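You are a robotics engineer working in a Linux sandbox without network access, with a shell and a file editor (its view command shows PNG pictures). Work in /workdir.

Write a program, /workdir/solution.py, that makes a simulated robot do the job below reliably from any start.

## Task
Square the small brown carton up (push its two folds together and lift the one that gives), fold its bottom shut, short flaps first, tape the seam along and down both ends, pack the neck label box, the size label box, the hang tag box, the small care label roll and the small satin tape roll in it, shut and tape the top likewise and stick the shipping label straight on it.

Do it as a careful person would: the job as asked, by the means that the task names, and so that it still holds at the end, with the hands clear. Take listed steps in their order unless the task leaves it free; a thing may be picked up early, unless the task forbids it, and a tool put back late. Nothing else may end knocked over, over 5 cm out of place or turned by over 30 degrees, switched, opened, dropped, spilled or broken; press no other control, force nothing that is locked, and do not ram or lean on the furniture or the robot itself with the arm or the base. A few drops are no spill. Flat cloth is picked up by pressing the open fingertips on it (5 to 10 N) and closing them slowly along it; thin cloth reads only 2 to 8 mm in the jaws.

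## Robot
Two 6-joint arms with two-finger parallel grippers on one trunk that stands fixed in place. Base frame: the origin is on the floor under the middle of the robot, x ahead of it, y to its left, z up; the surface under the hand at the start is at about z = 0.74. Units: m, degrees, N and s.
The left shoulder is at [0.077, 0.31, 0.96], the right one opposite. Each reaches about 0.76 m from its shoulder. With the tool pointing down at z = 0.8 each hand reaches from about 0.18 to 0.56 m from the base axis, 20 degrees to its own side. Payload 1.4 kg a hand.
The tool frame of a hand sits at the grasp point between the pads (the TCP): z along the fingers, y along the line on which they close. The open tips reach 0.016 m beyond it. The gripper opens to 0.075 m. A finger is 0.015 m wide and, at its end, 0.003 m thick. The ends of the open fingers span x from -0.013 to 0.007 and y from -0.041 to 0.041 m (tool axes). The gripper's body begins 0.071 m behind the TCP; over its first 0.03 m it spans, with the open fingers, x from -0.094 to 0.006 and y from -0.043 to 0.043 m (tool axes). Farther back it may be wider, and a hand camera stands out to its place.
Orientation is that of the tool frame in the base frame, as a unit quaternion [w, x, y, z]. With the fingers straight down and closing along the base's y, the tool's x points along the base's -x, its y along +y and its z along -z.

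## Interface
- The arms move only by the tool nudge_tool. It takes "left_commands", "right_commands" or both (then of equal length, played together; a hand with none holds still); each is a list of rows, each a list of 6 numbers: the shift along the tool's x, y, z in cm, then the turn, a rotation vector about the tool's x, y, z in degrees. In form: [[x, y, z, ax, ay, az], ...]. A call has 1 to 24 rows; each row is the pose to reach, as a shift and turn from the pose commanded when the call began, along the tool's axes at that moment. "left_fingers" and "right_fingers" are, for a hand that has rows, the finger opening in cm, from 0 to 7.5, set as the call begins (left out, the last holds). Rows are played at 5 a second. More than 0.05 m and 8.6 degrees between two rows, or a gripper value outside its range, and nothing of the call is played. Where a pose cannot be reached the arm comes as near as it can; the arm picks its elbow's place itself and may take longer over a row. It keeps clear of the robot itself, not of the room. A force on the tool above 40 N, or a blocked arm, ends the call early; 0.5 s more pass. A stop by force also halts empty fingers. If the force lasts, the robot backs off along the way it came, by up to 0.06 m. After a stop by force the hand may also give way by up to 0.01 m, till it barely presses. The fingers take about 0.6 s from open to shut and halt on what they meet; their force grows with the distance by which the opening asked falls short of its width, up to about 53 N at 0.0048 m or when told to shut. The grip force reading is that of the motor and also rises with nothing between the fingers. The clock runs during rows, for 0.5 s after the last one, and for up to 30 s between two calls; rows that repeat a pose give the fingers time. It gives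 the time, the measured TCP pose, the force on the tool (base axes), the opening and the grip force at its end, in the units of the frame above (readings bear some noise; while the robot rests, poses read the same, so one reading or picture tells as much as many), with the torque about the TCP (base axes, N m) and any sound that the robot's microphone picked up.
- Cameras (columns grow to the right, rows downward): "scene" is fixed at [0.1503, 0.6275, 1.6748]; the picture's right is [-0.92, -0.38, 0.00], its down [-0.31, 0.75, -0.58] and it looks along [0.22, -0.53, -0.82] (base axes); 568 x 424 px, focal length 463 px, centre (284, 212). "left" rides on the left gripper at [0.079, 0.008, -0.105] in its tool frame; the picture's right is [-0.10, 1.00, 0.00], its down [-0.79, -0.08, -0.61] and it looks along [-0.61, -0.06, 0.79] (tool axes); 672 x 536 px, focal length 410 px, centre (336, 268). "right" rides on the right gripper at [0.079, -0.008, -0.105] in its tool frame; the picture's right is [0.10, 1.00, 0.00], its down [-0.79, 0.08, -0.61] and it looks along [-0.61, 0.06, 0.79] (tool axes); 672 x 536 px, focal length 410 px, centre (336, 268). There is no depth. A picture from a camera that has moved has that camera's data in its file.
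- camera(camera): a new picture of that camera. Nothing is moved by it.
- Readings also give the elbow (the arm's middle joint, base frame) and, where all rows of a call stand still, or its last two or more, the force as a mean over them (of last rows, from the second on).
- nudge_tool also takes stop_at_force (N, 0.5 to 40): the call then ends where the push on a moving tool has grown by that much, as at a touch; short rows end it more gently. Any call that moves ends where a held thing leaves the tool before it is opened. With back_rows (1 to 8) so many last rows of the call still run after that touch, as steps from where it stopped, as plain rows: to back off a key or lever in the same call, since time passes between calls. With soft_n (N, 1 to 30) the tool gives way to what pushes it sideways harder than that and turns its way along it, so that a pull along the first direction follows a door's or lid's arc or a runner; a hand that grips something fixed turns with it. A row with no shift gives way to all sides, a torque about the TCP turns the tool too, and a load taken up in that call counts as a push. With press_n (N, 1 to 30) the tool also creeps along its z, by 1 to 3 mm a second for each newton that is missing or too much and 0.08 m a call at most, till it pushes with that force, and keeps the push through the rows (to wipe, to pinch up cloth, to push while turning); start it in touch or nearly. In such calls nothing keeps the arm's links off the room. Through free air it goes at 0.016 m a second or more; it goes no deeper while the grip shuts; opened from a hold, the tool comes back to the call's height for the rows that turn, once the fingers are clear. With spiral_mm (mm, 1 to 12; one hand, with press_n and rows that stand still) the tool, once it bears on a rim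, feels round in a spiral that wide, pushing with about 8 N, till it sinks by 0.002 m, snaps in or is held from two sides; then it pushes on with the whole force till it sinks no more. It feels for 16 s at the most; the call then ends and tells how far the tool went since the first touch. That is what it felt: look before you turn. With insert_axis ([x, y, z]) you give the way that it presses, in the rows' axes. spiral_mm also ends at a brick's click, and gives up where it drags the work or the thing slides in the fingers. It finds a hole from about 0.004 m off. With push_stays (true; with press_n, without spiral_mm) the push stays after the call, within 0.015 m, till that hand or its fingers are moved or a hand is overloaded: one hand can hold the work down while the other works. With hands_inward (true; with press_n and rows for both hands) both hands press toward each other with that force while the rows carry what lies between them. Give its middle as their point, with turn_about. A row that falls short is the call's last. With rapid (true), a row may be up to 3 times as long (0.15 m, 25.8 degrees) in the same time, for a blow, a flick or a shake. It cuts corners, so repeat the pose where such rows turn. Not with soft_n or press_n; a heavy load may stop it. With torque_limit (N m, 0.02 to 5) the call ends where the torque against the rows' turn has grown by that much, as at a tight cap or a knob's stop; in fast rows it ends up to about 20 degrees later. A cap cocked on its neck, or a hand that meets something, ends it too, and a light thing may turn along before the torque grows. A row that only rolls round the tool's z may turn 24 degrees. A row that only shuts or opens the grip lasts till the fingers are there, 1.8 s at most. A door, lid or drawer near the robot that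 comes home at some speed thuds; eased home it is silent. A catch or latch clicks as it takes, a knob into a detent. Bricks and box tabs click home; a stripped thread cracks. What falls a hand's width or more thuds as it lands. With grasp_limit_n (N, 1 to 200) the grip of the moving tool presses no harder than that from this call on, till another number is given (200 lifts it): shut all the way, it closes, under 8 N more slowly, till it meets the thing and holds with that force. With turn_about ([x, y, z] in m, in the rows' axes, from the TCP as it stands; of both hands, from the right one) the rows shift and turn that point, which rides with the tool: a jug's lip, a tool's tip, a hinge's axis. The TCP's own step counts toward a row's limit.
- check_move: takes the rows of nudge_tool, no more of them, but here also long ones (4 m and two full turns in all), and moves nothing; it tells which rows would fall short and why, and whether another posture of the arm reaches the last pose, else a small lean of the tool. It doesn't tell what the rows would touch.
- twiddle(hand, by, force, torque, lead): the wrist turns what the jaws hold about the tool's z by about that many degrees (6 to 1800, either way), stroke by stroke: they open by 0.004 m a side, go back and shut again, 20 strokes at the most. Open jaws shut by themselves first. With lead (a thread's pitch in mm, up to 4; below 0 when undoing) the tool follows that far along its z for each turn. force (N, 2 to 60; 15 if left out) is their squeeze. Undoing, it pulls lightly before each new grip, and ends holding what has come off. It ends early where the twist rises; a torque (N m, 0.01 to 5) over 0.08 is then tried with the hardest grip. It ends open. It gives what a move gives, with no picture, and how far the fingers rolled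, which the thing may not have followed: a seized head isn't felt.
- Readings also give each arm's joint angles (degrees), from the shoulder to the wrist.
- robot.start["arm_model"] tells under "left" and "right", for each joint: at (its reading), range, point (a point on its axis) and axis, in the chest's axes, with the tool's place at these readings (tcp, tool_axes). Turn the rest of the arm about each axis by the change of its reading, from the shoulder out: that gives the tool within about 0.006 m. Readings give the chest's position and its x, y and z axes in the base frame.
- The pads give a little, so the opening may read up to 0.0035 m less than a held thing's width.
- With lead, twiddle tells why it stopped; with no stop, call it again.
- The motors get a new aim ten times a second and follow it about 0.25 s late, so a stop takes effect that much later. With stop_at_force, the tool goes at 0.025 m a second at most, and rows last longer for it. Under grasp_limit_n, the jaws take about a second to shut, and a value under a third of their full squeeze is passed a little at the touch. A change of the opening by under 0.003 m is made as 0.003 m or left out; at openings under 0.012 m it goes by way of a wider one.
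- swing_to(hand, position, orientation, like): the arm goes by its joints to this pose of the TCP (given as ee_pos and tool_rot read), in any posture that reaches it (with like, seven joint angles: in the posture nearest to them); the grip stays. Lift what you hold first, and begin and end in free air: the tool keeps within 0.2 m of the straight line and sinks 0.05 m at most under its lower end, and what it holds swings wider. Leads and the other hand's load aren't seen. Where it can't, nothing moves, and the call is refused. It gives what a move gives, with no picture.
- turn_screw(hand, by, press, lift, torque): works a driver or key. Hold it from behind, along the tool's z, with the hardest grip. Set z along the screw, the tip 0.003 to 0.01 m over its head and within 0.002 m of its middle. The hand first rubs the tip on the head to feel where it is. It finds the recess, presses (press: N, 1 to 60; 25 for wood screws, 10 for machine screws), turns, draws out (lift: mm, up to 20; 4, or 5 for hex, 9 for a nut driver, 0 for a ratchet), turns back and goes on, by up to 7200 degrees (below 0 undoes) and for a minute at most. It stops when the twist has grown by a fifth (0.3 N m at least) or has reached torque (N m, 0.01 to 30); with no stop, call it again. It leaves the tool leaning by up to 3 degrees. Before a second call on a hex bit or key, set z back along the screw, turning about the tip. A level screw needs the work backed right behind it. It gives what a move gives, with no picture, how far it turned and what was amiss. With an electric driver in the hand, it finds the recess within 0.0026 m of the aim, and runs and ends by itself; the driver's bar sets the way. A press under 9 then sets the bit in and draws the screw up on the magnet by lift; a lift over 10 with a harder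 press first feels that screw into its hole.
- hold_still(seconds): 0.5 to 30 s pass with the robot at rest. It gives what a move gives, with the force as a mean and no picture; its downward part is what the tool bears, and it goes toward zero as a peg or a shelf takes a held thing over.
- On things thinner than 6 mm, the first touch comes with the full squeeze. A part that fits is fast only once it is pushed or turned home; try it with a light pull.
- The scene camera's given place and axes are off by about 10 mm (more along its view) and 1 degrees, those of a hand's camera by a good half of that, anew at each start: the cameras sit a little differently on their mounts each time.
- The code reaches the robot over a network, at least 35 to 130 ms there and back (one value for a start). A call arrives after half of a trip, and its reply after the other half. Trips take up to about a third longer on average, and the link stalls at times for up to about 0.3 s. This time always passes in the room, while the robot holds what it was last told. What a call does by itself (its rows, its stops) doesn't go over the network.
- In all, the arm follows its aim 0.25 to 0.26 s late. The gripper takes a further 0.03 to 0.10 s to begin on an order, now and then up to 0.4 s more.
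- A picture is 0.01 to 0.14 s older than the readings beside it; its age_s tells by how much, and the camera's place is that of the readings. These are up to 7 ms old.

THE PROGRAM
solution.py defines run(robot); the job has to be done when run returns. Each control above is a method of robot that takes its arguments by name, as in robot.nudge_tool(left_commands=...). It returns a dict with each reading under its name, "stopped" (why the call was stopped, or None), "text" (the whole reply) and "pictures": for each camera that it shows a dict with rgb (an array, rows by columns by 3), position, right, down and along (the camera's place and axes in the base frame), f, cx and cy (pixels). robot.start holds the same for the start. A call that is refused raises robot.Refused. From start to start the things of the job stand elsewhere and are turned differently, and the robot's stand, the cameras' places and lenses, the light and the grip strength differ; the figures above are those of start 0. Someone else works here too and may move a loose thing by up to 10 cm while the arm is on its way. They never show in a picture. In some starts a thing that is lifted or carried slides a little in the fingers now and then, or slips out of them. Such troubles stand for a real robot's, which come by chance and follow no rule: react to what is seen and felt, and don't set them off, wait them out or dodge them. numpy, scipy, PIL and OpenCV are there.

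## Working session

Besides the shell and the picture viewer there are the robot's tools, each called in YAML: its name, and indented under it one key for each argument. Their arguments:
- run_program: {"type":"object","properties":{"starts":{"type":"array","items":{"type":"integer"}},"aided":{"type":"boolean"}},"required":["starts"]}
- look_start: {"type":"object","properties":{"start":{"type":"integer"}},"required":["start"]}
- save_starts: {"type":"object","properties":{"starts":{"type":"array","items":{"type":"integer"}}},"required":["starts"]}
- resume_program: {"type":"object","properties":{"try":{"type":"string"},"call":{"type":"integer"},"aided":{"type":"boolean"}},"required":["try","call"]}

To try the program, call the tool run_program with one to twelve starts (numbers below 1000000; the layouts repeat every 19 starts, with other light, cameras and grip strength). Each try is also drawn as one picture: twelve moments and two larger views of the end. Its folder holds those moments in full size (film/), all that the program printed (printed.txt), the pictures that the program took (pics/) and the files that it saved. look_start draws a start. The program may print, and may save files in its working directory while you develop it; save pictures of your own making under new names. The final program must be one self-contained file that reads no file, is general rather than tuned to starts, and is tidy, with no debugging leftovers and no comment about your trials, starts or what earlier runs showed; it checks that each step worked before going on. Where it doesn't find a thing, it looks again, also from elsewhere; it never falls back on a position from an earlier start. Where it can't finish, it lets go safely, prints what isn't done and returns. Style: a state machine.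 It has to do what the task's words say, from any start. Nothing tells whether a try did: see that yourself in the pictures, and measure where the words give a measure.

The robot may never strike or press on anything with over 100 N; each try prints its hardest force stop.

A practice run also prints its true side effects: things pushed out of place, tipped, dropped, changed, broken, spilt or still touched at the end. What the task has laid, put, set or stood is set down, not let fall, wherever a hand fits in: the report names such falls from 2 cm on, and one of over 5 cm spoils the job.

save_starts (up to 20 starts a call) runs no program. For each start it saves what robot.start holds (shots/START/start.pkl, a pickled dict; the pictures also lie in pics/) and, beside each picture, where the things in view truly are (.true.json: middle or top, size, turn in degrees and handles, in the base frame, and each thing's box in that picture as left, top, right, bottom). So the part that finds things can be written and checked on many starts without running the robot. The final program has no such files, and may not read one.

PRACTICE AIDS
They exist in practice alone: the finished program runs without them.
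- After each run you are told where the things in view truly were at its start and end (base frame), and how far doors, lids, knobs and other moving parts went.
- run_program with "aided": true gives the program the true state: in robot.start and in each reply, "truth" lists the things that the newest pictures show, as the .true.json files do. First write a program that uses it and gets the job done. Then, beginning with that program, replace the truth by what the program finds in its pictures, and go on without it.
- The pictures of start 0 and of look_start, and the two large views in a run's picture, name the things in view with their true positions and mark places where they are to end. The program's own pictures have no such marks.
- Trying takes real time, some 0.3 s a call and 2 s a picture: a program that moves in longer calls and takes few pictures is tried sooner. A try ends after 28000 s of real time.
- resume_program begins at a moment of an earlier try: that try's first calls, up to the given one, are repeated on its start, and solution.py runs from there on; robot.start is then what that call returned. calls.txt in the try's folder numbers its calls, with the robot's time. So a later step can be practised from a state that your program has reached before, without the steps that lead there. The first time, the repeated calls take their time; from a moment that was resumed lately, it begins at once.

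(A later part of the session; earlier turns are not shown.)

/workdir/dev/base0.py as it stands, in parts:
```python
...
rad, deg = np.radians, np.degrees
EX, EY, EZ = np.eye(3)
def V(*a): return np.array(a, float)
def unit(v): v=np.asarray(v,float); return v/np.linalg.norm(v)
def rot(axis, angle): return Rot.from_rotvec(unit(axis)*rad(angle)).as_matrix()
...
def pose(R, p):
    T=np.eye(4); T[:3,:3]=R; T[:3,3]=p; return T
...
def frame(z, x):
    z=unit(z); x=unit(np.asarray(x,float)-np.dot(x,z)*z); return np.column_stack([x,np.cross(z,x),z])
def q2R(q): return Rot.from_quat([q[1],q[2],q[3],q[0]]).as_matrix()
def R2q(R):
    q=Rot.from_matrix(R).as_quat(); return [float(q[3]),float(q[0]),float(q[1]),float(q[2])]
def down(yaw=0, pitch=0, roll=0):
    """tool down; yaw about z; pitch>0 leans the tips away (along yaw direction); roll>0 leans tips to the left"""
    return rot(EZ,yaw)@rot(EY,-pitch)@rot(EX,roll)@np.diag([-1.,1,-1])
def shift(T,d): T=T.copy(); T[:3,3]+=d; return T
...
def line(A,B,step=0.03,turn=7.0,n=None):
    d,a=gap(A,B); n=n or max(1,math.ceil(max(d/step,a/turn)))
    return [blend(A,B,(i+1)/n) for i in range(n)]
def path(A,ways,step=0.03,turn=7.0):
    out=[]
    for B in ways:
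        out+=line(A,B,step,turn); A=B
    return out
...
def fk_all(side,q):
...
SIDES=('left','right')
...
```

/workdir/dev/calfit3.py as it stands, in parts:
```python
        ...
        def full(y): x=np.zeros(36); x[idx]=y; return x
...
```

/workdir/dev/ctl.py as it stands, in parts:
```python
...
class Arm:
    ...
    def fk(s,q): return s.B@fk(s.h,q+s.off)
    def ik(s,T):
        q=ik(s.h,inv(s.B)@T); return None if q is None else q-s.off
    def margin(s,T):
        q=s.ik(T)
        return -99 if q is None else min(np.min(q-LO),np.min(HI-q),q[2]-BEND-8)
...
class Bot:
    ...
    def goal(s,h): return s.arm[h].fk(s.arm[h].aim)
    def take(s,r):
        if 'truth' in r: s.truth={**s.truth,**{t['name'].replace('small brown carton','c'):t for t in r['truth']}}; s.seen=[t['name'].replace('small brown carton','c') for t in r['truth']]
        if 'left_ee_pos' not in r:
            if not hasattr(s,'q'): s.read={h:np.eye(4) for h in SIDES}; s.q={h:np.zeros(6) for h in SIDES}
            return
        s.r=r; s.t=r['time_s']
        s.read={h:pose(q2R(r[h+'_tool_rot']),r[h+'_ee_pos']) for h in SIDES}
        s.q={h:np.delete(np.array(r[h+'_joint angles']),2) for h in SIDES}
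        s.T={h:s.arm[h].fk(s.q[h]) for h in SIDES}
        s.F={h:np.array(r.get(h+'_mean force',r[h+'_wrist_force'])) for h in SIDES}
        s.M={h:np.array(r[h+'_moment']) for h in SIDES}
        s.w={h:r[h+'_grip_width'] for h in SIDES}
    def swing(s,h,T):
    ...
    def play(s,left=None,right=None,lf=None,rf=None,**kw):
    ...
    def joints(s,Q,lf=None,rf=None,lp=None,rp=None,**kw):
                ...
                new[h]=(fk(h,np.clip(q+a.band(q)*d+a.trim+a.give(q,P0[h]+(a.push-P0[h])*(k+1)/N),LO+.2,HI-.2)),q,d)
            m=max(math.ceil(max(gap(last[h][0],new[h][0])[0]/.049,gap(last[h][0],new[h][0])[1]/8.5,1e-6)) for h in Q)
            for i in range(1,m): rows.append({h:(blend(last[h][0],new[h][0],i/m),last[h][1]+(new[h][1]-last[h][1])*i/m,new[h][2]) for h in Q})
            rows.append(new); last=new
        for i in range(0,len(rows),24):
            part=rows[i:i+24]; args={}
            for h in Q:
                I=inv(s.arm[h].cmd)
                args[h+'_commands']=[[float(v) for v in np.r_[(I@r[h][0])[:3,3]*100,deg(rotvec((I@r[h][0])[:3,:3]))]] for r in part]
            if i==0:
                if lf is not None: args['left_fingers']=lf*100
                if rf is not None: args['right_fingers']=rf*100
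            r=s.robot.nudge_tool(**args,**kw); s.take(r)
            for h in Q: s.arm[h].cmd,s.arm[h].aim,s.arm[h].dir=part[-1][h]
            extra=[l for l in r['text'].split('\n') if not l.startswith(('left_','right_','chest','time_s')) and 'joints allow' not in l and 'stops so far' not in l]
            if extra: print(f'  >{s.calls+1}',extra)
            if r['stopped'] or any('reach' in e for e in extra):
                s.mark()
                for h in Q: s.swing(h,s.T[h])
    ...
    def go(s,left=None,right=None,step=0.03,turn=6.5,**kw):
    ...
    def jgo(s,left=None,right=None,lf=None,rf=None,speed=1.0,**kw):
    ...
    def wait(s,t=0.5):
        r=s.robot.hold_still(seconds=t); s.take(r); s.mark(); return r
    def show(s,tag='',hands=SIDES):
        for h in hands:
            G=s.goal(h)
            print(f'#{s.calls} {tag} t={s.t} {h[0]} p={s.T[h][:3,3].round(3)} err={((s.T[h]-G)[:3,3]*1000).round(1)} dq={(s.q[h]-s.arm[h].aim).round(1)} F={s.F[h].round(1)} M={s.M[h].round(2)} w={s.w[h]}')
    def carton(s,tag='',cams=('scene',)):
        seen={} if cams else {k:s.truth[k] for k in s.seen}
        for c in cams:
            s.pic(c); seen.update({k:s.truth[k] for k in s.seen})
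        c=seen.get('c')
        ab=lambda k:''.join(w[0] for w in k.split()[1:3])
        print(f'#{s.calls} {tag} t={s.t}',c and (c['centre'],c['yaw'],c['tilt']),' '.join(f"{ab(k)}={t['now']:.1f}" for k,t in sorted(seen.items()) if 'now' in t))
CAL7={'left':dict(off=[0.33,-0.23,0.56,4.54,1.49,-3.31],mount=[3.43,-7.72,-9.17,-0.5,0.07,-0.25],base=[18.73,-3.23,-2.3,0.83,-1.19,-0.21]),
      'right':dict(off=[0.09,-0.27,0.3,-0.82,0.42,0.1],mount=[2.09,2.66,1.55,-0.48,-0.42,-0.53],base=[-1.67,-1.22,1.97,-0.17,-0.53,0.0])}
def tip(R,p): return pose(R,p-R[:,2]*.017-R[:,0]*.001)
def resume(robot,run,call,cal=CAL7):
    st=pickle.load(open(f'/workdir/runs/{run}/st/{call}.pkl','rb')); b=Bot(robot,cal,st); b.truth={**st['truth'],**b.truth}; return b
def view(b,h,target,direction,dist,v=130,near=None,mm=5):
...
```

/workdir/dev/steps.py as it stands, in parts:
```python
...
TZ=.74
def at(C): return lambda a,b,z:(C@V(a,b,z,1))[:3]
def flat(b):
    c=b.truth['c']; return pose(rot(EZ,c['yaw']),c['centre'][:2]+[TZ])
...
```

resume_program:
  try: "013_start7"
  call: 44
  aided: true

```text
start 7: the program ran to its end; ended at 151 s after 25 calls; force stops 1, the hardest at 40 N; side effects: none; picture: runs/014_start7/film.png
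truly, at the start (base frame, m): small brown carton middle [0.335, -0.004, 0.742], turned -87.0 degrees; neck label box middle [0.322, 0.181, 0.757], turned -19.0 degrees; small brown carton inside top [0.29, -0.006, 0.818], turned -87.0 degrees; size label box middle [0.365, 0.431, 0.755], turned -167.0 degrees; hang tag box middle [0.584, 0.002, 0.758], turned -90.0 degrees; small care label roll middle [0.416, 0.265, 0.756], turned -94.0 degrees; small satin tape roll middle [0.654, 0.303, 0.756], turned -13.0 degrees; shipping label middle [0.667, -0.318, 0.815], turned -88.0 degrees; small brown carton front bottom flap middle [0.246, -0.008, 0.742], turned to 0.0 degrees (shut 90.0, open 0.0); small brown carton left bottom flap middle [0.248, 0.027, 0.748], turned to 0.0 degrees (shut 90.0, open 0.0); small brown carton left wall middle [0.333, 0.032, 0.748], turned to 2.0 degrees (shut 90.0, open 0.0); small brown carton back bottom flap middle [0.254, -0.158, 0.751], turned to 0.0 degrees (shut 90.0, open 0.0); small brown carton back wall middle [0.343, -0.153, 0.751], turned to 178.0 degrees (shut 90.0, open 0.0); small brown carton left top flap middle [0.418, 0.036, 0.748], turned to 0.0 degrees (shut 90.0, open 0.0); small brown carton front top flap middle [0.423, 0.001, 0.742], turned to 0.0 degrees (shut 90.0, open 0.0); small brown carton back top flap middle [0.431, -0.148, 0.751], turned to 0.0 degrees (shut 90.0, open 0.0)
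truly, at the end (base frame, m): small brown carton middle [0.41, 0.043, 0.742], turned -94.0 degrees; neck label box middle [0.27, 0.418, 0.757], turned -10.0 degrees; small brown carton inside top [0.366, 0.046, 0.818], turned -94.0 degrees; size label box middle [0.365, 0.431, 0.755], turned -167.0 degrees; hang tag box middle [0.54, 0.329, 0.758], turned -28.0 degrees; small care label roll middle [0.457, 0.421, 0.756], turned -94.0 degrees; small satin tape roll middle [0.654, 0.303, 0.756], turned -13.0 degrees; shipping label middle [0.667, -0.318, 0.815], turned -88.0 degrees; small brown carton back wall middle [0.401, -0.085, 0.824], turned to 148.5 degrees (shut 90.0, open 0.0); small brown carton back bottom flap middle [0.312, -0.078, 0.824], turned to 0.0 degrees (shut 90.0, open 0.0); small brown carton back top flap middle [0.49, -0.091, 0.824], turned to 0.0 degrees (shut 90.0, open 0.0); small brown carton left wall middle [0.414, 0.09, 0.785], turned to 31.5 degrees (shut 90.0, open 0.0); small brown carton left bottom flap middle [0.329, 0.096, 0.785], turned to 0.0 degrees (shut 90.0, open 0.0); small brown carton left top flap middle [0.499, 0.083, 0.785], turned to 0.0 degrees (shut 90.0, open 0.0); small brown carton right bottom flap middle [0.313, -0.126, 0.781], turned to 0.1 degrees (shut 90.0, open 0.0); small brown carton front bottom flap middle [0.322, 0.049, 0.742], turned to 0.1 degrees (shut 90.0, open 0.0)
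truly, parts that move: small brown carton front bottom flap turns from 90 (shut) to 0 (open) degrees: 0 at the start, 0 to 0.1 on the way, 0.1 at the end; small brown carton left bottom flap turns from 90 (shut) to 0 (open) degrees: 0 at the start, 0 to 0 on the way, 0 at the end; small brown carton left wall turns from 90 (shut) to 0 (open) degrees: 2 at the start, 2 to 115.2 on the way, 31.5 at the end; small brown carton back bottom flap turns from 90 (shut) to 0 (open) degrees: 0 at the start, 0 to 0 on the way, 0 at the end; small brown carton back wall turns from 90 (shut) to 0 (open) degrees: 178 at the start, 64.8 to 178 on the way, 148.5 at the end; small brown carton left top flap turns from 90 (shut) to 0 (open) degrees: 0 at the start, 0 to 0 on the way, 0 at the end; small brown carton front top flap turns from 90 (shut) to 0 (open) degrees: 0 at the start, 0 to 0.3 on the way, 0.3 at the end; small brown carton back top flap turns from 90 (shut) to 0 (open) degrees: 0 at the start, 0 to 0 on the way, 0 at the end
#45  t=73.7 l p=[0.405 0.128 0.755] err=[ 1.7 -0.1  4. ] dq=[-0.2 -0.4  0.   0.  -0.6  0.4] F=[-7.   2.2  6.3] M=[ 0.15 -0.05  0.04] w=0.0
#45  t=73.7 r p=[ 0.398 -0.059  0.879] err=[-0.7  4.6 -2.9] dq=[ 0.5  0.7 -0.4 -0.2 -0.1  0.5] F=[ 0.8 -2.9  3.3] M=[-0.2   0.02  0.02] w=0.0
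#45  t=73.7 ([0.405, 0.007, 0.746], -93.0, 1) bb=0.0 bw=64.8 fb=0.1 ft=0.2 lb=0.0 lt=0.0 lw=115.2 rb=0.1
#46  t=77.9 ([0.405, 0.006, 0.742], -93.0, 0) bb=0.0 bw=127.0 fb=0.1 ft=0.3 lb=0.0 lt=0.0 lw=53.0 rb=0.1
#47  t=79.3 ([0.405, 0.006, 0.742], -93.0, 0) bb=0.0 bt=0.0 bw=127.0 lb=0.0 lt=0.0 lw=53.0 rb=0.1
#51 top125 t=88.9 r p=[0.392 0.012 0.867] err=[ -9.3  -5.6 -18.6] dq=[ 0.2  1.3  1.6  0.  -0.1  0. ] F=[-7.2 -6.4 -1. ] M=[-0.02  0.11  0.11] w=0.0
#51  t=88.9 ([0.408, 0.029, 0.742], -93.0, 0) bb=0.0 bt=0.0 bw=138.4 fb=0.1 ft=0.3 lb=0.0 lt=0.0 lw=41.6
#52  t=91.9 ([0.409, 0.03, 0.742], -93.0, 0) bb=0.0 bt=0.0 bw=138.6 fb=0.1 ft=0.3 lb=0.0 lw=41.4 rb=0.1
#53  t=92.9 ([0.409, 0.03, 0.742], -93.0, 0) bb=0.0 bt=0.0 bw=138.6 fb=0.1 lb=0.0 lt=0.0 lw=41.4 rb=0.1
#54  t=96.5 ([0.409, 0.03, 0.742], -93.0, 0) bb=0.0 bt=0.0 bw=138.6 fb=0.1 lb=0.0 lt=0.0 lw=41.4 rb=0.1
#57 top135 t=104.7 r p=[0.396 0.058 0.847] err=[ -9.7  -4.3 -22. ] dq=[ 0.3  2.   1.   0.2 -0.5 -0.2] F=[-6.5 -8.2 -0.5] M=[-0.01  0.15  0.11] w=0.0
#57  t=104.7 ([0.41, 0.037, 0.742], -94.0, 0) bb=0.0 bt=0.0 bw=144.7 fb=0.1 ft=0.3 lb=0.0 lt=0.0 lw=35.3
#58  t=107.7 ([0.41, 0.037, 0.742], -94.0, 0) bb=0.0 bt=0.0 bw=144.7 fb=0.1 lb=0.0 lt=0.0 lw=35.3 rb=0.1
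#59  t=108.7 ([0.41, 0.037, 0.742], -94.0, 0) bb=0.0 bt=0.0 bw=144.7 ft=0.3 lb=0.0 lt=0.0 lw=35.3 rb=0.1
#60  t=112.2 ([0.41, 0.037, 0.742], -94.0, 0) bb=0.0 bt=0.0 bw=144.7 fb=0.1 lb=0.0 lt=0.0 lw=35.3 rb=0.1
#64 top145 t=122.4 r p=[0.4   0.08  0.828] err=[ -9.1  -5.8 -20.6] dq=[ 0.2  1.8  0.9  0.4 -0.4  0.1] F=[-7.1 -8.   0.5] M=[-0.04  0.12  0.1 ] w=0.0
#64  t=122.4 ([0.41, 0.043, 0.742], -94.0, 0) bb=0.0 bt=0.0 bw=148.5 fb=0.1 ft=0.3 lb=0.0 lt=0.0 lw=31.5
#65  t=125.4 ([0.41, 0.043, 0.742], -94.0, 0) bb=0.0 bt=0.0 bw=148.5 fb=0.1 lb=0.0 lt=0.0 lw=31.5 rb=0.1
#66  t=126.4 ([0.41, 0.043, 0.742], -94.0, 0) bb=0.0 bt=0.0 bw=148.5 fb=0.1 lb=0.0 lt=0.0 lw=31.5 rb=0.1
#67  t=130.0 ([0.41, 0.043, 0.742], -94.0, 0) bb=0.0 bt=0.0 bw=148.5 fb=0.1 lb=0.0 lt=0.0 lw=31.5 rb=0.1
#69  t=150.6 ([0.41, 0.043, 0.742], -94.0, 0) bb=0.0 bt=0.0 bw=148.5 fb=0.1 ft=0.3 lb=0.0 lt=0.0 lw=31.5 rb=0.1
```

```bash
cd /workdir; cat >> dev/steps.py <<'E'
def fork(C,t,d=.04,out=0.,pitch=0):
    yaw=deg(math.atan2(C[1,0],C[0,0]))+90; h=rad(t/2); k=d/2/math.tan(h)-.0035/math.sin(h)-out
    return tip(down(yaw,0,90-t/2)@rot(EY,pitch),at(C)(.11+.15*math.cos(rad(t))-k*math.cos(h),0,.0035+.15*math.sin(rad(t))-k*math.sin(h)))
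E
cat > solution.py <<'E'
import sys; sys.path.insert(0,'/workdir/dev')
from steps import *
def run(robot):
    b=resume(robot,'013_start7',44)
    C=flat(b); A=C[:3,0]
    b.play(right=line(b.goal('right'),shift(fork(C,98,0),V(0,0,-.01)),.01,5),rp=-A*2); b.carton(cams=())
    b.play(right=line(b.goal('right'),fork(C,98),n=4),rf=.04,rp=-A*2); b.carton(cams=())
    b.play(right=[fork(C,98)]*2,rp=-A*1.5-EZ*4); b.show();b.carton(cams=())
    b.go(left=shift(b.goal('left'),V(0,.1,.06)),lp=A*0); b.carton(cams=())
    b.jgo(left=pose(down(0,15),V(.36,.4,.95)))
    th=98
    for top in (140,158,172):
        b.play(right=[fork(C,t) for t in np.arange(top,th,-4.)[::-1]],rp=V(0,0,-4)-A*1); b.show(f'top{top}',['right']); b.carton(cams=())
        b.play(right=[fork(C,t) for t in np.arange(top,top-60,-4.)],rp=V(0,0,0)); b.carton(cams=())
        b.go(right=[fork(C,top-60,out=.03),fork(C,top-80,out=.04)]); b.carton(cams=()); b.wait(3); b.carton(cams=())
        if top==172: break
        th=b.truth['c left wall']['now']; C=flat(b)
        b.go(right=[fork(C,th,out=.04),fork(C,th)]); b.play(right=[fork(C,th)]*2,rp=-A*2-EZ*3)
    b.wait(10); b.carton()
E
```

```text
(no output)
```

resume_program:
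  try: "013_start7"
  call: 44
  aided: true

```text
start 7: the program crashed; ended at 95 s after 11 calls; force stops 0; side effects: ship carton back is still touched; picture: runs/015_start7/film.png
truly, at the start (base frame, m): small brown carton middle [0.335, -0.004, 0.742], turned -87.0 degrees; neck label box middle [0.322, 0.181, 0.757], turned -19.0 degrees; small brown carton inside top [0.29, -0.006, 0.818], turned -87.0 degrees; size label box middle [0.365, 0.431, 0.755], turned -167.0 degrees; hang tag box middle [0.584, 0.002, 0.758], turned -90.0 degrees; small care label roll middle [0.416, 0.265, 0.756], turned -94.0 degrees; small satin tape roll middle [0.654, 0.303, 0.756], turned -13.0 degrees; shipping label middle [0.667, -0.318, 0.815], turned -88.0 degrees; small brown carton front bottom flap middle [0.246, -0.008, 0.742], turned to 0.0 degrees (shut 90.0, open 0.0); small brown carton left bottom flap middle [0.248, 0.027, 0.748], turned to 0.0 degrees (shut 90.0, open 0.0); small brown carton left wall middle [0.333, 0.032, 0.748], turned to 2.0 degrees (shut 90.0, open 0.0); small brown carton back bottom flap middle [0.254, -0.158, 0.751], turned to 0.0 degrees (shut 90.0, open 0.0); small brown carton back wall middle [0.343, -0.153, 0.751], turned to 178.0 degrees (shut 90.0, open 0.0); small brown carton left top flap middle [0.418, 0.036, 0.748], turned to 0.0 degrees (shut 90.0, open 0.0); small brown carton front top flap middle [0.423, 0.001, 0.742], turned to 0.0 degrees (shut 90.0, open 0.0); small brown carton back top flap middle [0.431, -0.148, 0.751], turned to 0.0 degrees (shut 90.0, open 0.0)
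truly, at the end (base frame, m): small brown carton middle [0.432, 0.248, 0.742], turned -97.0 degrees; neck label box middle [0.27, 0.418, 0.757], turned -10.0 degrees; small brown carton inside top [0.388, 0.253, 0.818], turned -97.0 degrees; size label box middle [0.365, 0.431, 0.755], turned -167.0 degrees; hang tag box middle [0.548, 0.37, 0.758], turned -7.0 degrees; small care label roll middle [0.457, 0.421, 0.756], turned -94.0 degrees; small satin tape roll middle [0.654, 0.303, 0.756], turned -13.0 degrees; small brown carton right wall middle [0.41, 0.07, 0.771], turned to 23.2 degrees (shut 90.0, open 0.0); small brown carton back wall middle [0.415, 0.111, 0.805], turned to 156.8 degrees (shut 90.0, open 0.0); small brown carton right top flap middle [0.495, 0.06, 0.771], turned to 0.0 degrees (shut 90.0, open 0.0); small brown carton right bottom flap middle [0.326, 0.08, 0.771], turned to 0.1 degrees (shut 90.0, open 0.0); small brown carton back top flap middle [0.504, 0.101, 0.805], turned to 0.0 degrees (shut 90.0, open 0.0); small brown carton back bottom flap middle [0.327, 0.122, 0.805], turned to 0.0 degrees (shut 90.0, open 0.0); small brown carton left bottom flap middle [0.352, 0.3, 0.775], turned to 0.0 degrees (shut 90.0, open 0.0); small brown carton left wall middle [0.437, 0.29, 0.775], turned to 23.2 degrees (shut 90.0, open 0.0); small brown carton front top flap middle [0.52, 0.238, 0.742], turned to 0.2 degrees (shut 90.0, open 0.0)
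truly, parts that move: small brown carton front bottom flap turns from 90 (shut) to 0 (open) degrees: 0 at the start, 0 to 0.1 on the way, 0.1 at the end; small brown carton left bottom flap turns from 90 (shut) to 0 (open) degrees: 0 at the start, 0 to 0 on the way, 0 at the end; small brown carton left wall turns from 90 (shut) to 0 (open) degrees: 2 at the start, 2 to 96.9 on the way, 23.2 at the end; small brown carton back bottom flap turns from 90 (shut) to 0 (open) degrees: 0 at the start, 0 to 0 on the way, 0 at the end; small brown carton back wall turns from 90 (shut) to 0 (open) degrees: 178 at the start, 83.1 to 178 on the way, 156.8 at the end; small brown carton left top flap turns from 90 (shut) to 0 (open) degrees: 0 at the start, 0 to 0.3 on the way, 0.3 at the end; small brown carton front top flap turns from 90 (shut) to 0 (open) degrees: 0 at the start, 0 to 0.2 on the way, 0.2 at the end; small brown carton back top flap turns from 90 (shut) to 0 (open) degrees: 0 at the start, 0 to 0 on the way, 0 at the end
#45  t=73.5 ([0.403, 0.007, 0.748], -92.0, 2) bb=0.0 bw=83.1 fb=0.1 lb=0.0 lt=0.0 lw=96.9 rb=0.1 rt=0.0 rw=96.9
#46  t=74.9 ([0.404, 0.031, 0.815], -92.0, 40) bw=118.2 fb=0.1 lb=0.0 lt=0.0 lw=61.8 rb=0.1 rt=0.0 rw=61.8
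#47  t=75.9 l p=[0.406 0.129 0.755] err=[1.8 0.5 4. ] dq=[-0.2 -0.6  0.1  0.  -0.3  0.1] F=[-6.5  1.9  6.1] M=[ 0.17 -0.01  0.03] w=0.0
#47  t=75.9 r p=[ 0.398 -0.083  0.885] err=[  1.1   1.8 -10.7] dq=[ 0.6  1.4 -0.1 -0.9  1.3  0.5] F=[-4.5 -0.5  2.8] M=[0.12 0.09 0.02] w=0.0399
#47  t=75.9 ([0.405, 0.03, 0.814], -91.0, 39) bw=124.7 fb=0.1 lb=0.0 lt=0.0 lw=55.3 rb=0.1 rt=0.0 rw=55.3
#48  t=77.5 ([0.418, 0.134, 0.752], -92.0, 5) bw=129.2 fb=0.1 lb=0.0 lt=0.0 lw=50.8 rb=0.1 rt=0.0 rw=50.8
#50 top140 t=82.8 r p=[0.399 0.005 0.837] err=[ -2.5  -2.  -15.5] dq=[ 0.1  1.5  0.8 -1.1  0.3 -0.2] F=[-8.2 -5.6  0.3] M=[ 0.18 -0.07  0.05] w=0.0402
#50  t=82.8 ([0.424, 0.228, 0.742], -95.0, 0) bb=0.0 bt=0.0 bw=148.7 lb=0.0 lw=31.3 rb=0.1 rt=0.0 rw=31.3
#51  t=86.4 ([0.425, 0.227, 0.742], -95.0, 0) bb=0.0 bt=0.0 bw=150.4 lb=0.0 lw=29.6 rb=0.1 rt=0.0 rw=29.6
#52  t=87.8 ([0.425, 0.227, 0.742], -95.0, 0) fb=0.1 lb=0.0 lt=0.3 lw=29.6 rb=0.1 rt=0.0 rw=29.6
#53  t=91.3 ([0.425, 0.227, 0.742], -95.0, 0) fb=0.1 lb=0.0 lt=0.3 lw=29.6 rb=0.1 rt=0.0 rw=29.6
Traceback (most recent call last):
  File "solution.py", line 13, in run
    b.play(right=[fork(C,t) for t in np.arange(top,th,-4.)[::-1]],rp=V(0,0,-4)-A*1); b.show(f'top{top}',['right']); b.carton(cams=())
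    ~~~~~~^^^^^^^^^^^^^^^^^^^^^^^^^^^^^^^^^^^^^^^^^^^^^^^^^^^^^^^^^^^^^^^^^^^^^^^^^
  File "/workdir/dev/ctl.py", line 71, in play
    if bad: raise RuntimeError(f'{h} unreachable {bad[:2]} of {n}')
            ^^^^^^^^^^^^^^^^^^^^^^^^^^^^^^^^^^^^^^^^^^^^^^^^^^^^^^^
RuntimeError: right unreachable [(21, None), (22, None)] of 33
```

```bash
cd /workdir; cat > solution.py <<'E'
import sys; sys.path.insert(0,'/workdir/dev')
from steps import *
def run(robot):
    b=resume(robot,'014_start7',47)
    C=flat(b); P=at(C); yaw=b.truth['c']['yaw']+90; A=C[:3,0]
    best=None
    for y in range(-40,1,10):
      for sp in (90,-90,60,-60):
        R=down(yaw+y,48)@rot(EZ,sp); T=tip(R,P(-.03,-.113,.0035)); m=b.arm['left'].margin(T)
        print(y,sp,round(m),b.arm['left'].ik(T).round(),fk_all('left',b.arm['left'].ik(T))[2][4].round(2))
    R=down(yaw-25,48)@rot(EZ,-90); T=tip(R,P(-.03,-.113,.0035))
    if b.arm['left'].margin(T)<3: R=down(yaw-25,48)@rot(EZ,90); T=tip(R,P(-.03,-.113,.0035))
    b.jgo(left=shift(T,V(0,.14,.1))); b.go(left=[shift(T,V(-.04,.06,.05)),shift(T,V(-.025,0,.02)),shift(T,V(0,0,.01)),T]); b.play(left=[T]*3,lp=-EZ*9); b.show('pin',['left'])
    def arc(t,out=0):
        lean=np.interp(t,[30,70,130,165],[0,12,20,20]); r=.15-np.interp(t,[30,70],[.012,.02]); n=np.interp(t,[30,70,130],[.008,.005,.004])+out
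        return tip(down(yaw,10,lean),P(.11+r*math.cos(rad(t))+n*math.sin(rad(t)),0,.0035+r*math.sin(rad(t))-n*math.cos(rad(t))))
    N=lambda t:-A*math.sin(rad(t))+EZ*math.cos(rad(t))
    th=b.truth['c left wall']['now']
    b.go(right=arc(th-10)); b.carton(cams=())
    for top in (135,152,170):
        b.play(right=[arc(t) for t in np.arange(top,th-10,-4.)[::-1]],rp=N(top)*1.5); b.show(f'top{top}',['right']); b.carton(cams=())
        b.play(right=[arc(t) for t in np.arange(top,top-85,-5.)],rp=V(0,0,0)); b.carton(cams=())
        b.wait(3); b.carton(cams=()); th=top-75
    b.wait(10); b.carton()
E
```

```text
(no output)
```

resume_program:
  try: "014_start7"
  call: 47
  aided: true

```text
start 7: the program crashed; ended at 79 s after 0 calls; force stops 0; side effects: none; picture: runs/016_start7/film.png
truly, at the start (base frame, m): small brown carton middle [0.335, -0.004, 0.742], turned -87.0 degrees; neck label box middle [0.322, 0.181, 0.757], turned -19.0 degrees; small brown carton inside top [0.29, -0.006, 0.818], turned -87.0 degrees; size label box middle [0.365, 0.431, 0.755], turned -167.0 degrees; hang tag box middle [0.584, 0.002, 0.758], turned -90.0 degrees; small care label roll middle [0.416, 0.265, 0.756], turned -94.0 degrees; small satin tape roll middle [0.654, 0.303, 0.756], turned -13.0 degrees; shipping label middle [0.667, -0.318, 0.815], turned -88.0 degrees; small brown carton front bottom flap middle [0.246, -0.008, 0.742], turned to 0.0 degrees (shut 90.0, open 0.0); small brown carton left bottom flap middle [0.248, 0.027, 0.748], turned to 0.0 degrees (shut 90.0, open 0.0); small brown carton left wall middle [0.333, 0.032, 0.748], turned to 2.0 degrees (shut 90.0, open 0.0); small brown carton back bottom flap middle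 [0.254, -0.158, 0.751], turned to 0.0 degrees (shut 90.0, open 0.0); small brown carton back wall middle [0.343, -0.153, 0.751], turned to 178.0 degrees (shut 90.0, open 0.0); small brown carton left top flap middle [0.418, 0.036, 0.748], turned to 0.0 degrees (shut 90.0, open 0.0); small brown carton front top flap middle [0.423, 0.001, 0.742], turned to 0.0 degrees (shut 90.0, open 0.0); small brown carton back top flap middle [0.431, -0.148, 0.751], turned to 0.0 degrees (shut 90.0, open 0.0)
truly, at the end (base frame, m): small brown carton middle [0.405, 0.006, 0.742], turned -93.0 degrees; neck label box middle [0.27, 0.418, 0.757], turned -10.0 degrees; small brown carton inside top [0.361, 0.008, 0.818], turned -93.0 degrees; size label box middle [0.365, 0.431, 0.755], turned -167.0 degrees; hang tag box middle [0.54, 0.329, 0.758], turned -28.0 degrees; small care label roll middle [0.457, 0.421, 0.756], turned -94.0 degrees; small satin tape roll middle [0.654, 0.303, 0.756], turned -13.0 degrees; shipping label middle [0.667, -0.318, 0.815], turned -88.0 degrees; small brown carton right wall middle [0.397, -0.15, 0.803], turned to 53.0 degrees (shut 90.0, open 0.0); small brown carton left wall middle [0.408, 0.073, 0.805], turned to 53.0 degrees (shut 90.0, open 0.0); small brown carton right top flap middle [0.482, -0.154, 0.802], turned to 0.0 degrees (shut 90.0, open 0.0); small brown carton right bottom flap middle [0.313, -0.146, 0.802], turned to 0.1 degrees (shut 90.0, open 0.0); small brown carton left bottom flap middle [0.324, 0.077, 0.805], turned to 0.0 degrees (shut 90.0, open 0.0); small brown carton left top flap middle [0.493, 0.068, 0.805], turned to 0.0 degrees (shut 90.0, open 0.0); small brown carton back wall middle [0.401, -0.084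, 0.865], turned to 127.0 degrees (shut 90.0, open 0.0); small brown carton back top flap middle [0.489, -0.088, 0.865], turned to 0.0 degrees (shut 90.0, open 0.0)
truly, parts that move: small brown carton front bottom flap turns from 90 (shut) to 0 (open) degrees: 0 at the start, 0 to 0.1 on the way, 0.1 at the end; small brown carton left bottom flap turns from 90 (shut) to 0 (open) degrees: 0 at the start, 0 to 0 on the way, 0 at the end; small brown carton left wall turns from 90 (shut) to 0 (open) degrees: 2 at the start, 2 to 115.2 on the way, 53 at the end; small brown carton back bottom flap turns from 90 (shut) to 0 (open) degrees: 0 at the start, 0 to 0 on the way, 0 at the end; small brown carton back wall turns from 90 (shut) to 0 (open) degrees: 178 at the start, 64.8 to 178 on the way, 127 at the end; small brown carton left top flap turns from 90 (shut) to 0 (open) degrees: 0 at the start, 0 to 0 on the way, 0 at the end; small brown carton front top flap turns from 90 (shut) to 0 (open) degrees: 0 at the start, 0 to 0 on the way, 0 at the end; small brown carton back top flap turns from 90 (shut) to 0 (open) degrees: 0 at the start, 0 to 0 on the way, 0 at the end
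-40 90 14 [ 66.  36. 161. -67. 105. -69.] [0.15 0.1  0.88]
-40 -90 10 [ 41.  38. 165. -76.  86.  93.] [0.21 0.17 0.87]
-40 60 16 [ 63.  30. 159. -59. 103. -42.] [0.16 0.1  0.89]
-40 -60 13 [ 43.  31. 162. -66.  88.  64.] [0.22 0.15 0.89]
-30 90 19 [ 70.  34. 156. -56. 115. -58.] [0.14 0.08 0.88]
-30 -90 9 [ 48.  38. 166. -75.  99. 105.] [0.19 0.15 0.87]
-30 60 20 [ 67.  29. 155. -51. 112. -31.] [0.16 0.07 0.89]
-30 -60 12 [ 49.  30. 163. -64.  99.  75.] [0.2  0.14 0.89]
-20 90 26 [ 73.  34. 149. -43. 122. -47.] [0.14 0.05 0.88]
-20 -90 0 [ 56.  36. 165. -68. 112. 118.] [0.17 0.14 0.87]
-20 60 26 [ 70.  29. 149. -40. 120. -20.] [0.15 0.05 0.89]
-20 -60 13 [ 55.  28. 162. -58. 111.  87.] [0.18 0.12 0.89]
-10 90 33 [ 75.  34. 142. -28. 128. -34.] [0.14 0.03 0.88]
-10 -90 -15 [ 62.  32. 161. -54. 122. 133.] [0.16 0.11 0.87]
-10 60 33 [ 71.  30. 142. -27. 127.  -8.] [0.15 0.03 0.89]
-10 -60 16 [ 60.  27. 159. -46. 121. 101.] [0.17 0.11 0.89]
0 90 42 [ 75.  37. 133. -13. 132. -21.] [0.14 0.   0.88]
0 -90 -32 [ 68.  30. 155. -35. 130. 150.] [0.15 0.09 0.87]
0 60 41 [ 72.  33. 134. -13. 131.   5.] [0.16 0.01 0.89]
0 -60 2 [ 65.  26. 153. -31. 128. 116.] [0.16 0.08 0.89]
Traceback (most recent call last):
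  File "solution.py", line 13, in run
    b.jgo(left=shift(T,V(0,.14,.1))); b.go(left=[shift(T,V(-.04,.06,.05)),shift(T,V(-.025,0,.02)),shift(T,V(0,0,.01)),T]); b.play(left=[T]*3,lp=-EZ*9); b.show('pin',['left'])
    ~~~~~^^^^^^^^^^^^^^^^^^^^^^^^^^^
  File "/workdir/dev/ctl.py", line 119, in jgo
    if q is None or s.arm[h].margin(s.arm[h].fk(q))<0: raise RuntimeError(f'{h} unreachable {q}')
                                                       ^^^^^^^^^^^^^^^^^^^^^^^^^^^^^^^^^^^^^^^^^^
RuntimeError: left unreachable [  4.0198 -34.9164 176.3857 -10.9611  70.6659  77.8148]
```

```bash
cd /workdir
cat > dev/geo.py <<'E'
from ctl import *
import cv2
L,W,TH=.22,.15,.0035
FL=('front','right','back','left')
def carton_boxes(K,th=90,flaps={}):
    """K: tube centre, axes a,b,c. flaps: {'fb':deg inward}"""
    e=V(math.cos(rad(th)),0,math.sin(rad(th))); c0=-EX*L/2-e*W/2; cs=[c0,c0+EX*L,c0+EX*L+e*W,c0+e*W]; out={}
    for i,n in enumerate('frbl'):
        p,q=cs[i],cs[(i+1)%4]; d=unit(q-p); o=np.cross(EY,d); ln=np.linalg.norm(q-p); h=.0505 if i%2==0 else .0465; m=(p+q)/2+o*TH/2
        out[n+'w']=(K@pose(np.column_stack([d,EY,np.cross(d,EY)]),m),V(ln/2,h,TH/2))
        for s,k in ((1,'t'),(-1,'b')):
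            f=rad(flaps.get(n+k,0)); y=EY*s*math.cos(f)-o*math.sin(f)
            out[n+k]=(K@pose(np.column_stack([d,y,np.cross(d,y)]),m+EY*s*h+y*.03825),V(ln/2-.00275,.03825,TH/2))
    return out
def truth_carton(tr,K=None):
    fl={k.split()[1][0]+k.split()[2][0]:t['now'] for k,t in tr.items() if 'flap' in k}
    return fl
def edges(pts,pairs,n=6): return np.array([pts[i]+(pts[j]-pts[i])*t for i,j in pairs for t in np.linspace(0,1,n)])
def boxpts(lo,hi,n=6):
    c=np.array([[x,y,z] for x in (lo[0],hi[0]) for y in (lo[1],hi[1]) for z in (lo[2],hi[2])],float)
    return edges(c,[(i,j) for i in range(8) for j in range(i) if bin(i^j).count('1')==1],n)
def hand_pts(w):
    g=w*500; out={}
    f=[];t=[]
    for s in (1,-1):
        for z,x0,th in [(z,np.interp(z,[-65,-52,-45,17],[-96,-96,-60,-3]),np.interp(z,[-65,-50,-20,17],[28,28,12,3])) for z in (17,11,5,-2,-10,-18,-26,-35,-45,-52,-58,-65)]:
            for x in np.linspace(x0,6,2+int((6-x0)/12)):
                for y in (g,g+th): (t if z>0 else f).append((x,s*y,z))
    out['tip']=np.array(t); out['finger']=np.array(f)
    out['body']=boxpts((-96,-45,-88),(6,45,-65),8)
    out['barrel']=np.array([(-44+29*math.cos(a),29*math.sin(a),z) for a in np.arange(0,6.28,.52) for z in range(-200,-85,16)])
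    out['cam']=np.vstack([boxpts((69,-15,-137),(98,15,-108),4),[(x,0,-125) for x in range(-15,70,10)]])
    return {k:v/1000 for k,v in out.items()}
def arm_pts(a,q,w):
    T=a.fk(q); out={k:v@T[:3,:3].T+T[:3,3] for k,v in hand_pts(w).items()}
    _,ax,pts=fk_all(a.h,q+a.off); B=a.B
    def cyl(p,q_,r):
        F=frame(q_-p,V(.31,.57,.13)); X=np.array([p+(q_-p)*t+r*(F[:,0]*math.cos(u)+F[:,1]*math.sin(u)) for t in np.linspace(0,1,2+int(np.linalg.norm(q_-p)/.02)) for u in np.arange(0,6.28,.63)])
        return X@B[:3,:3].T+B[:3,3]
    wv=ax[4]*(-1 if a.h=='left' else 1)
    out['j5']=cyl(pts[4]-wv*.04,pts[4]-wv*.105,.03); out['j4']=cyl(pts[3]-wv*.06-ax[3]*.04,pts[3]-wv*.06+ax[3]*.04,.033)
    out['fore']=cyl(pts[2],pts[3],.035); out['upper']=cyl(pts[1],pts[2],.04)
    return out
def sdist(X,box):
    T,h=box; d=np.abs((X-T[:3,3])@T[:3,:3])-h
    return np.linalg.norm(np.maximum(d,0),axis=1)+np.minimum(d.max(1),0)
ROOM={'table':(pose(np.eye(3),V(.6,0,.69)),V(.5,.8,.05)),'platform':(pose(np.eye(3),V(0,0,.87)),V(.15,.45,.02))}
def clear(a,q,w,boxes,lim=.012,skip=('tip',)):
    out=[]
    for k,X in arm_pts(a,q,w).items():
        if k in skip: continue
        for n,bx in {**ROOM,**boxes}.items():
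            if k=='upper' and n=='platform': continue
            d=sdist(X,bx).min()
            if d<lim: out.append((round(d*1000),k,n))
    return sorted(out)
def arms_gap(A,qa,wa,B,qb,wb):
    from scipy.spatial import cKDTree
    X=np.vstack(list(arm_pts(A,qa,wa).values())); Y=np.vstack(list(arm_pts(B,qb,wb).values()))
    return cKDTree(X).query(Y)[0].min()
def draw(arms,boxes,c=(.42,0,.9),s=700,size=420):
    out=[]
    for r,u in ((-EY,EX),(-EY,EZ),(EX,EZ)):
        im=np.full((size,size,3),255,'u1'); px=lambda X:np.c_[size/2+(X-c)@r*s,size/2-(X-c)@u*s].astype(int)
        for n,(T,h) in {**ROOM,**boxes}.items():
            P=px(boxpts(-h,h,2)@T[:3,:3].T+T[:3,3])
            for i in range(0,len(P),2): cv2.line(im,tuple(P[i]),tuple(P[i+1]),(40,100,160) if n not in ROOM else (180,180,180),1)
        for (a,q,w) in arms:
            for k,X in arm_pts(a,q,w).items():
                for p in px(X): cv2.circle(im,tuple(p),1,(200,60,0) if a.h=='left' else (0,0,200),-1)
        out.append(im)
    return np.hstack(out)
E
cat > dev/dry.py <<'E'
"""python3 dev/dry.py [RUN CALL] : runs solution.py on an ideal fake robot (truth frozen)."""
import sys,os,runpy; sys.path.insert(0,'/workdir/dev')
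from base0 import *
import json,glob
class Fake:
    class Refused(Exception): pass
    def __init__(s,run=None,call=None):
        s.t=0; s.w={h:.075 for h in SIDES}; s.truth=[]
        if run:
            st=pickle.load(open(f'/workdir/runs/{run}/st/{call}.pkl','rb')); s.T={h:st[h][0] for h in SIDES}; s.truth=list(st['truth'].values()); s.w=dict(st['meas'][4])
        else:
            st=pickle.load(open('/workdir/shots/7/start.pkl','rb')); s.T={h:pose(q2R(st[h+'_tool_rot']),st[h+'_ee_pos']) for h in SIDES}
            for f in glob.glob('/workdir/shots/7/pics/*.true.json'):
                d=json.load(open(f)); s.truth+=d if isinstance(d,list) else d.get('things',d)
        s.start=s.reply()
    def reply(s):
        r=dict(time_s=round(s.t,1),stopped=None,text='',truth=s.truth)
        for h in SIDES:
            r.update({h+'_ee_pos':s.T[h][:3,3],h+'_tool_rot':R2q(s.T[h][:3,:3]),h+'_joint angles':np.insert(ik(h,s.T[h]),2,0),h+'_wrist_force':[0,0,0],h+'_moment':[0,0,0],h+'_grip_width':s.w[h],h+'_grasp_force':0})
        return r
    def nudge_tool(s,**k):
        for h in SIDES:
            if h+'_commands' in k:
                x=k[h+'_commands'][-1]; s.T[h]=s.T[h]@pose(Rot.from_rotvec(rad(x[3:])).as_matrix(),np.array(x[:3])/100); n=len(k[h+'_commands'])
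            if h+'_fingers' in k: s.w[h]=k[h+'_fingers']/100
        s.t+=n*.2+.6; return s.reply()
    def swing_to(s,hand,position,orientation): s.T[hand]=pose(q2R(orientation),position); s.t+=1; return s.reply()
    def hold_still(s,seconds): s.t+=seconds; return s.reply()
    def camera(s,camera): return dict(truth=s.truth,pictures={camera:dict(rgb=np.zeros((536,672,3),'u1'),right=EX,down=EY,along=EZ,position=EZ,f=410)})
os.makedirs('/workdir/tmp/dry',exist_ok=True); os.chdir('/workdir/tmp/dry')
if '-q' in sys.argv: sys.argv.remove('-q'); sys.stdout=open(os.devnull,'w')
R=Fake(*sys.argv[1:3]); runpy.run_path('/workdir/solution.py')['run'](R); print('dry ok, t=',R.t,file=sys.stderr)
E
cat > tmp/pin.py <<'E'
import sys; sys.path.insert(0,'/workdir/dev')
from geo import *
a=Arm('left',CAL7['left'])
for x0 in (.405,.45):
  C=pose(rot(EZ,-93),V(x0,.006,.74))
  for lean in (42,48):
    for y in (-30,-15,0):
      for sp in (90,-90):
        T=tip(down(y,lean)@rot(EZ,sp),(C@V(-.03,-.114,.0035,1))[:3]); q=a.ik(T); worst={}
        if a.margin(T)<0: continue
        for th in (27,53,90,130,165):
            K=C@pose(np.eye(3),V(.075*math.cos(rad(th)),0,.0035+.075*math.sin(rad(th))))
            for d,k,n in clear(a,q,0,carton_boxes(K,th)):
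                if n not in('fb',): worst[k,n]=min(worst.get((k,n),99),d)
        print(x0,lean,y,sp,round(a.margin(T)),worst)
E
python3 tmp/pin.py
```

```text
0.405 42 -30 90 24 {('barrel', 'platform'): -15, ('finger', 'lb'): 2, ('j5', 'platform'): 5, ('body', 'lb'): 8, ('finger', 'bb'): 0, ('finger', 'rb'): 8}
0.405 42 -30 -90 9 {('finger', 'lb'): -2, ('cam', 'platform'): 2, ('body', 'lb'): 0, ('barrel', 'lb'): 10, ('body', 'bb'): 7, ('finger', 'bb'): 0, ('finger', 'rb'): 8}
0.405 42 -15 90 34 {('barrel', 'platform'): -17, ('j5', 'platform'): 1, ('finger', 'lb'): 5, ('body', 'lb'): 11, ('finger', 'bb'): 3, ('finger', 'rb'): 7}
0.405 42 0 90 46 {('barrel', 'platform'): -13, ('j5', 'platform'): 4, ('finger', 'bb'): 6, ('finger', 'lb'): 8, ('body', 'rb'): 9, ('finger', 'rb'): 3}
0.405 48 -30 90 21 {('barrel', 'platform'): -20, ('j5', 'platform'): -8, ('finger', 'lb'): 5, ('finger', 'table'): 11, ('finger', 'bb'): 4, ('finger', 'rb'): 12}
0.405 48 -30 -90 9 {('finger', 'lb'): -1, ('cam', 'platform'): 0, ('barrel', 'platform'): 4, ('finger', 'table'): 11, ('body', 'lb'): 3, ('body', 'bb'): 8, ('finger', 'bb'): -1, ('finger', 'rb'): 11}
0.405 48 -15 90 32 {('barrel', 'platform'): -20, ('j5', 'platform'): -13, ('finger', 'lb'): 9, ('finger', 'table'): 11, ('finger', 'bb'): 7, ('finger', 'rb'): 11}
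0.405 48 0 90 45 {('barrel', 'platform'): -20, ('j5', 'platform'): -10, ('finger', 'lb'): 11, ('finger', 'table'): 11, ('finger', 'rb'): 5, ('finger', 'bb'): 10}
0.45 42 -30 90 28 {('finger', 'lb'): 2, ('body', 'lb'): 8, ('finger', 'bb'): 0, ('finger', 'rb'): 8}
0.45 42 -30 -90 15 {('finger', 'lb'): -2, ('body', 'lb'): 0, ('barrel', 'lb'): 10, ('body', 'bb'): 7, ('finger', 'bb'): 0, ('finger', 'rb'): 8}
0.45 42 -15 90 37 {('finger', 'lb'): 5, ('body', 'lb'): 11, ('finger', 'bb'): 3, ('finger', 'rb'): 7}
0.45 42 0 90 48 {('finger', 'bb'): 6, ('finger', 'lb'): 8, ('body', 'rb'): 9, ('finger', 'rb'): 3}
0.45 48 -30 90 24 {('barrel', 'platform'): 4, ('finger', 'lb'): 5, ('finger', 'table'): 11, ('finger', 'bb'): 4, ('finger', 'rb'): 12}
0.45 48 -30 -90 15 {('finger', 'lb'): -1, ('finger', 'table'): 11, ('body', 'lb'): 3, ('body', 'bb'): 8, ('finger', 'bb'): -1, ('finger', 'rb'): 11}
0.45 48 -15 90 34 {('barrel', 'platform'): 0, ('finger', 'lb'): 9, ('finger', 'table'): 11, ('finger', 'bb'): 7, ('finger', 'rb'): 11}
0.45 48 0 90 47 {('barrel', 'platform'): 7, ('finger', 'lb'): 11, ('finger', 'table'): 11, ('finger', 'rb'): 5, ('finger', 'bb'): 10}
```

```bash
cd /workdir; cat >> dev/steps.py <<'E'
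def clamp(h,p,inward,beta,tau=25,cam=1):
    """open fingertips about p on a wall; tool leans by tau from inward toward the direction pitched beta from straight down"""
    s=1 if h=='left' else -1
    fwd=unit(np.cross(EZ,inward)*s); dn=np.cross(fwd,inward)*-s
    dn=dn if dn[2]<0 else -dn
    u=dn*math.cos(rad(beta))+fwd*math.sin(rad(beta))
    R=frame(inward*math.cos(rad(tau))+u*math.sin(rad(tau)),u*cam)
    return pose(R,p-R@V(.006 if cam<0 else -.003,0,.017))
E
cat > tmp/sq.py <<'E'
import sys; sys.path.insert(0,'/workdir/dev')
from geo import *; from steps import *
CZ={h:dict(off=[0]*6,mount=[0]*6,base=[0]*6) for h in SIDES}
a=Arm('left',CZ['left'])
for cam in (1,-1):
 for tau in (15,25,35):
  for x0 in (.36,.42,.48):
    row=[]
    for z in (.80,.87):
      ok=[]
      for beta in range(-90,121,15):
        T=clamp('left',V(x0,.1135,z),-EY,beta,tau,cam); m=a.margin(T)
        if m>3:
            c=clear(a,a.ik(T),.075,{},.01)
            ok.append(f'{beta}'+('*' if c else ''))
      row.append(' '.join(ok))
    print(cam,tau,x0,' | '.join(row))
E
python3 tmp/sq.py
```

```text
1 15 0.36 -60* -45* -30* -15* 0* 15* 30* 45* | -45 -30 -15 0 15 30 45 60
1 15 0.42 -45* -30* -15* 0* 15* 30* 45* 60* | -30 -15 0 15 30 45 60
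1 15 0.48 -30* -15* 0* 15* 30* 45* 60* | -30 -15 0 15 30 45 60 75
1 25 0.36 -45 -30 -15 0 15 30 45 | -45 -30 -15 0 15 30 45 60
1 25 0.42 -45 -30 -15 0 15 30 45 60 | -30 -15 0 15 30 45 60
1 25 0.48 -30 -15 0 15 30 45 60 | -15 0 15 30 45 60 75
1 35 0.36 -45 -30 -15 0 15 30 45 | -30 -15 0 15 30 45 60
1 35 0.42 -30 -15 0 15 30 45 | -30 -15 0 15 30 45 60
1 35 0.48 -15 0 15 30 45 60 | -15 0 15 30 45 60 75
-1 15 0.36 -60* -45* -30* -15* 0* 15* 30* 45* 60* | -60 -45 -30 -15 0 15 30 45 60 75
-1 15 0.42 -60* -45* -30* -15* 0* 15* 30* 45* 60* 75* | -45 -30 -15 0 15 30 45 60 75
-1 15 0.48 -45* -30* -15* 0* 15* 30* 45* 60* 75* | -30 -15 0 15 30 45 60 75 90
-1 25 0.36 -60* -45* -30* -15* 0* 15* 30* 45* 60* | -45 -30 -15 0 15 30 45 60
-1 25 0.42 -45* -30* -15* 0* 15* 30* 45* 60* | -45 -30 -15 0 15 30 45 60 75
-1 25 0.48 -30* -15* 0* 15* 30* 45* 60* 75* | -30 -15 0 15 30 45 60 75
-1 35 0.36 -60* -45* -30* -15* 0 15* 30* 45* | -45 -30 -15 0 15 30 45 60
-1 35 0.42 -45* -30* -15* 0 15* 30* 45* 60* | -30 -15 0 15 30 45 60 75
-1 35 0.48 -30* -15* 0 15* 30* 45* 60* 75* | -30 -15 0 15 30 45 60 75
```

```bash
cd /workdir; cat > solution.py <<'E'
import sys; sys.path.insert(0,'/workdir/dev')
from steps import *
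def run(robot):
    b=resume(robot,'014_start7',47)
    C=flat(b); P=at(C); A=C[:3,0]; th=b.truth['c left wall']['now']
    def hands(t,out=0,up=0):
        c,s=math.cos(rad(t)),math.sin(rad(t))
        l=P(-.11+.053*c-.0035*s-out,0,.0035+.053*s+.0035*c+.027+up); r=P(.11+.107*c+.0035*s+out,0,.0035+.107*s-.0035*c-.027+up)
        return clamp('left',l,A,45),clamp('right',r,-A,45)
    L,R=hands(th,.07,.06); b.jgo(left=L,right=R,lf=.075,rf=.075)
    L,R=hands(th,.06); b.go(left=L,right=R); L,R=hands(th); b.go(left=L,right=R,step=.015); b.carton('touch',())
    for t0,t1,f in ((th,70,3),(70,90,6)):
        Ws=[hands(t) for t in np.linspace(t0,t1,6)]; b.play(left=[w[0] for w in Ws],right=[w[1] for w in Ws],lp=A*f,rp=-A*f); b.show(); b.carton('',())
    b.play(left=[b.goal('left')]*3,right=[b.goal('right')]*3,lp=A*9,rp=-A*9); b.show(); b.carton('')
    K=shift(C,V(0,0,.0785)); G=[inv(K)@X for X in hands(90)]
    def Kp(t,z): return pose(rot(EZ,-90)@rot(EX,-t),V(.40,0,TZ+z))
    Ks=path(K,[Kp(0,.11),Kp(30,.15),Kp(60,.165),Kp(88,.145)],.02,6)
    b.play(left=[k@G[0] for k in Ks],right=[k@G[1] for k in Ks]); b.show(); b.carton('')
    Ks=line(Ks[-1],Kp(88,.127),.006); b.play(left=[k@G[0] for k in Ks],right=[k@G[1] for k in Ks]); b.show(); b.carton('',())
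    b.play(left=[b.goal('left')]*3,right=[b.goal('right')]*3,lp=A*0,rp=-A*0)
    b.go(left=shift(b.goal('left'),V(0,.05,0)),right=shift(b.goal('right'),V(0,-.05,0)),step=.015); b.carton('')
E
python3 dev/dry.py 014_start7 47 -q
```

```text
Traceback (most recent call last):
  File "/workdir/dev/dry.py", line 32, in <module>
    R=Fake(*sys.argv[1:3]); runpy.run_path('/workdir/solution.py')['run'](R); print('dry ok, t=',R.t,file=sys.stderr)
                            ~~~~~~~~~~~~~~~~~~~~~~~~~~~~~~~~~~~~~~~~~~~~~^^^
  File "/workdir/solution.py", line 10, in run
    L,R=hands(th,.07,.06); b.jgo(left=L,right=R,lf=.075,rf=.075)
                           ~~~~~^^^^^^^^^^^^^^^^^^^^^^^^^^^^^^^^
  File "/workdir/dev/ctl.py", line 119, in jgo
    if q is None or s.arm[h].margin(s.arm[h].fk(q))<0: raise RuntimeError(f'{h} unreachable {q}')
                                                       ^^^^^^^^^^^^^^^^^^^^^^^^^^^^^^^^^^^^^^^^^^
RuntimeError: right unreachable [ -19.3087   17.9449  138.5294   18.4224   17.0961 -131.1539]
```

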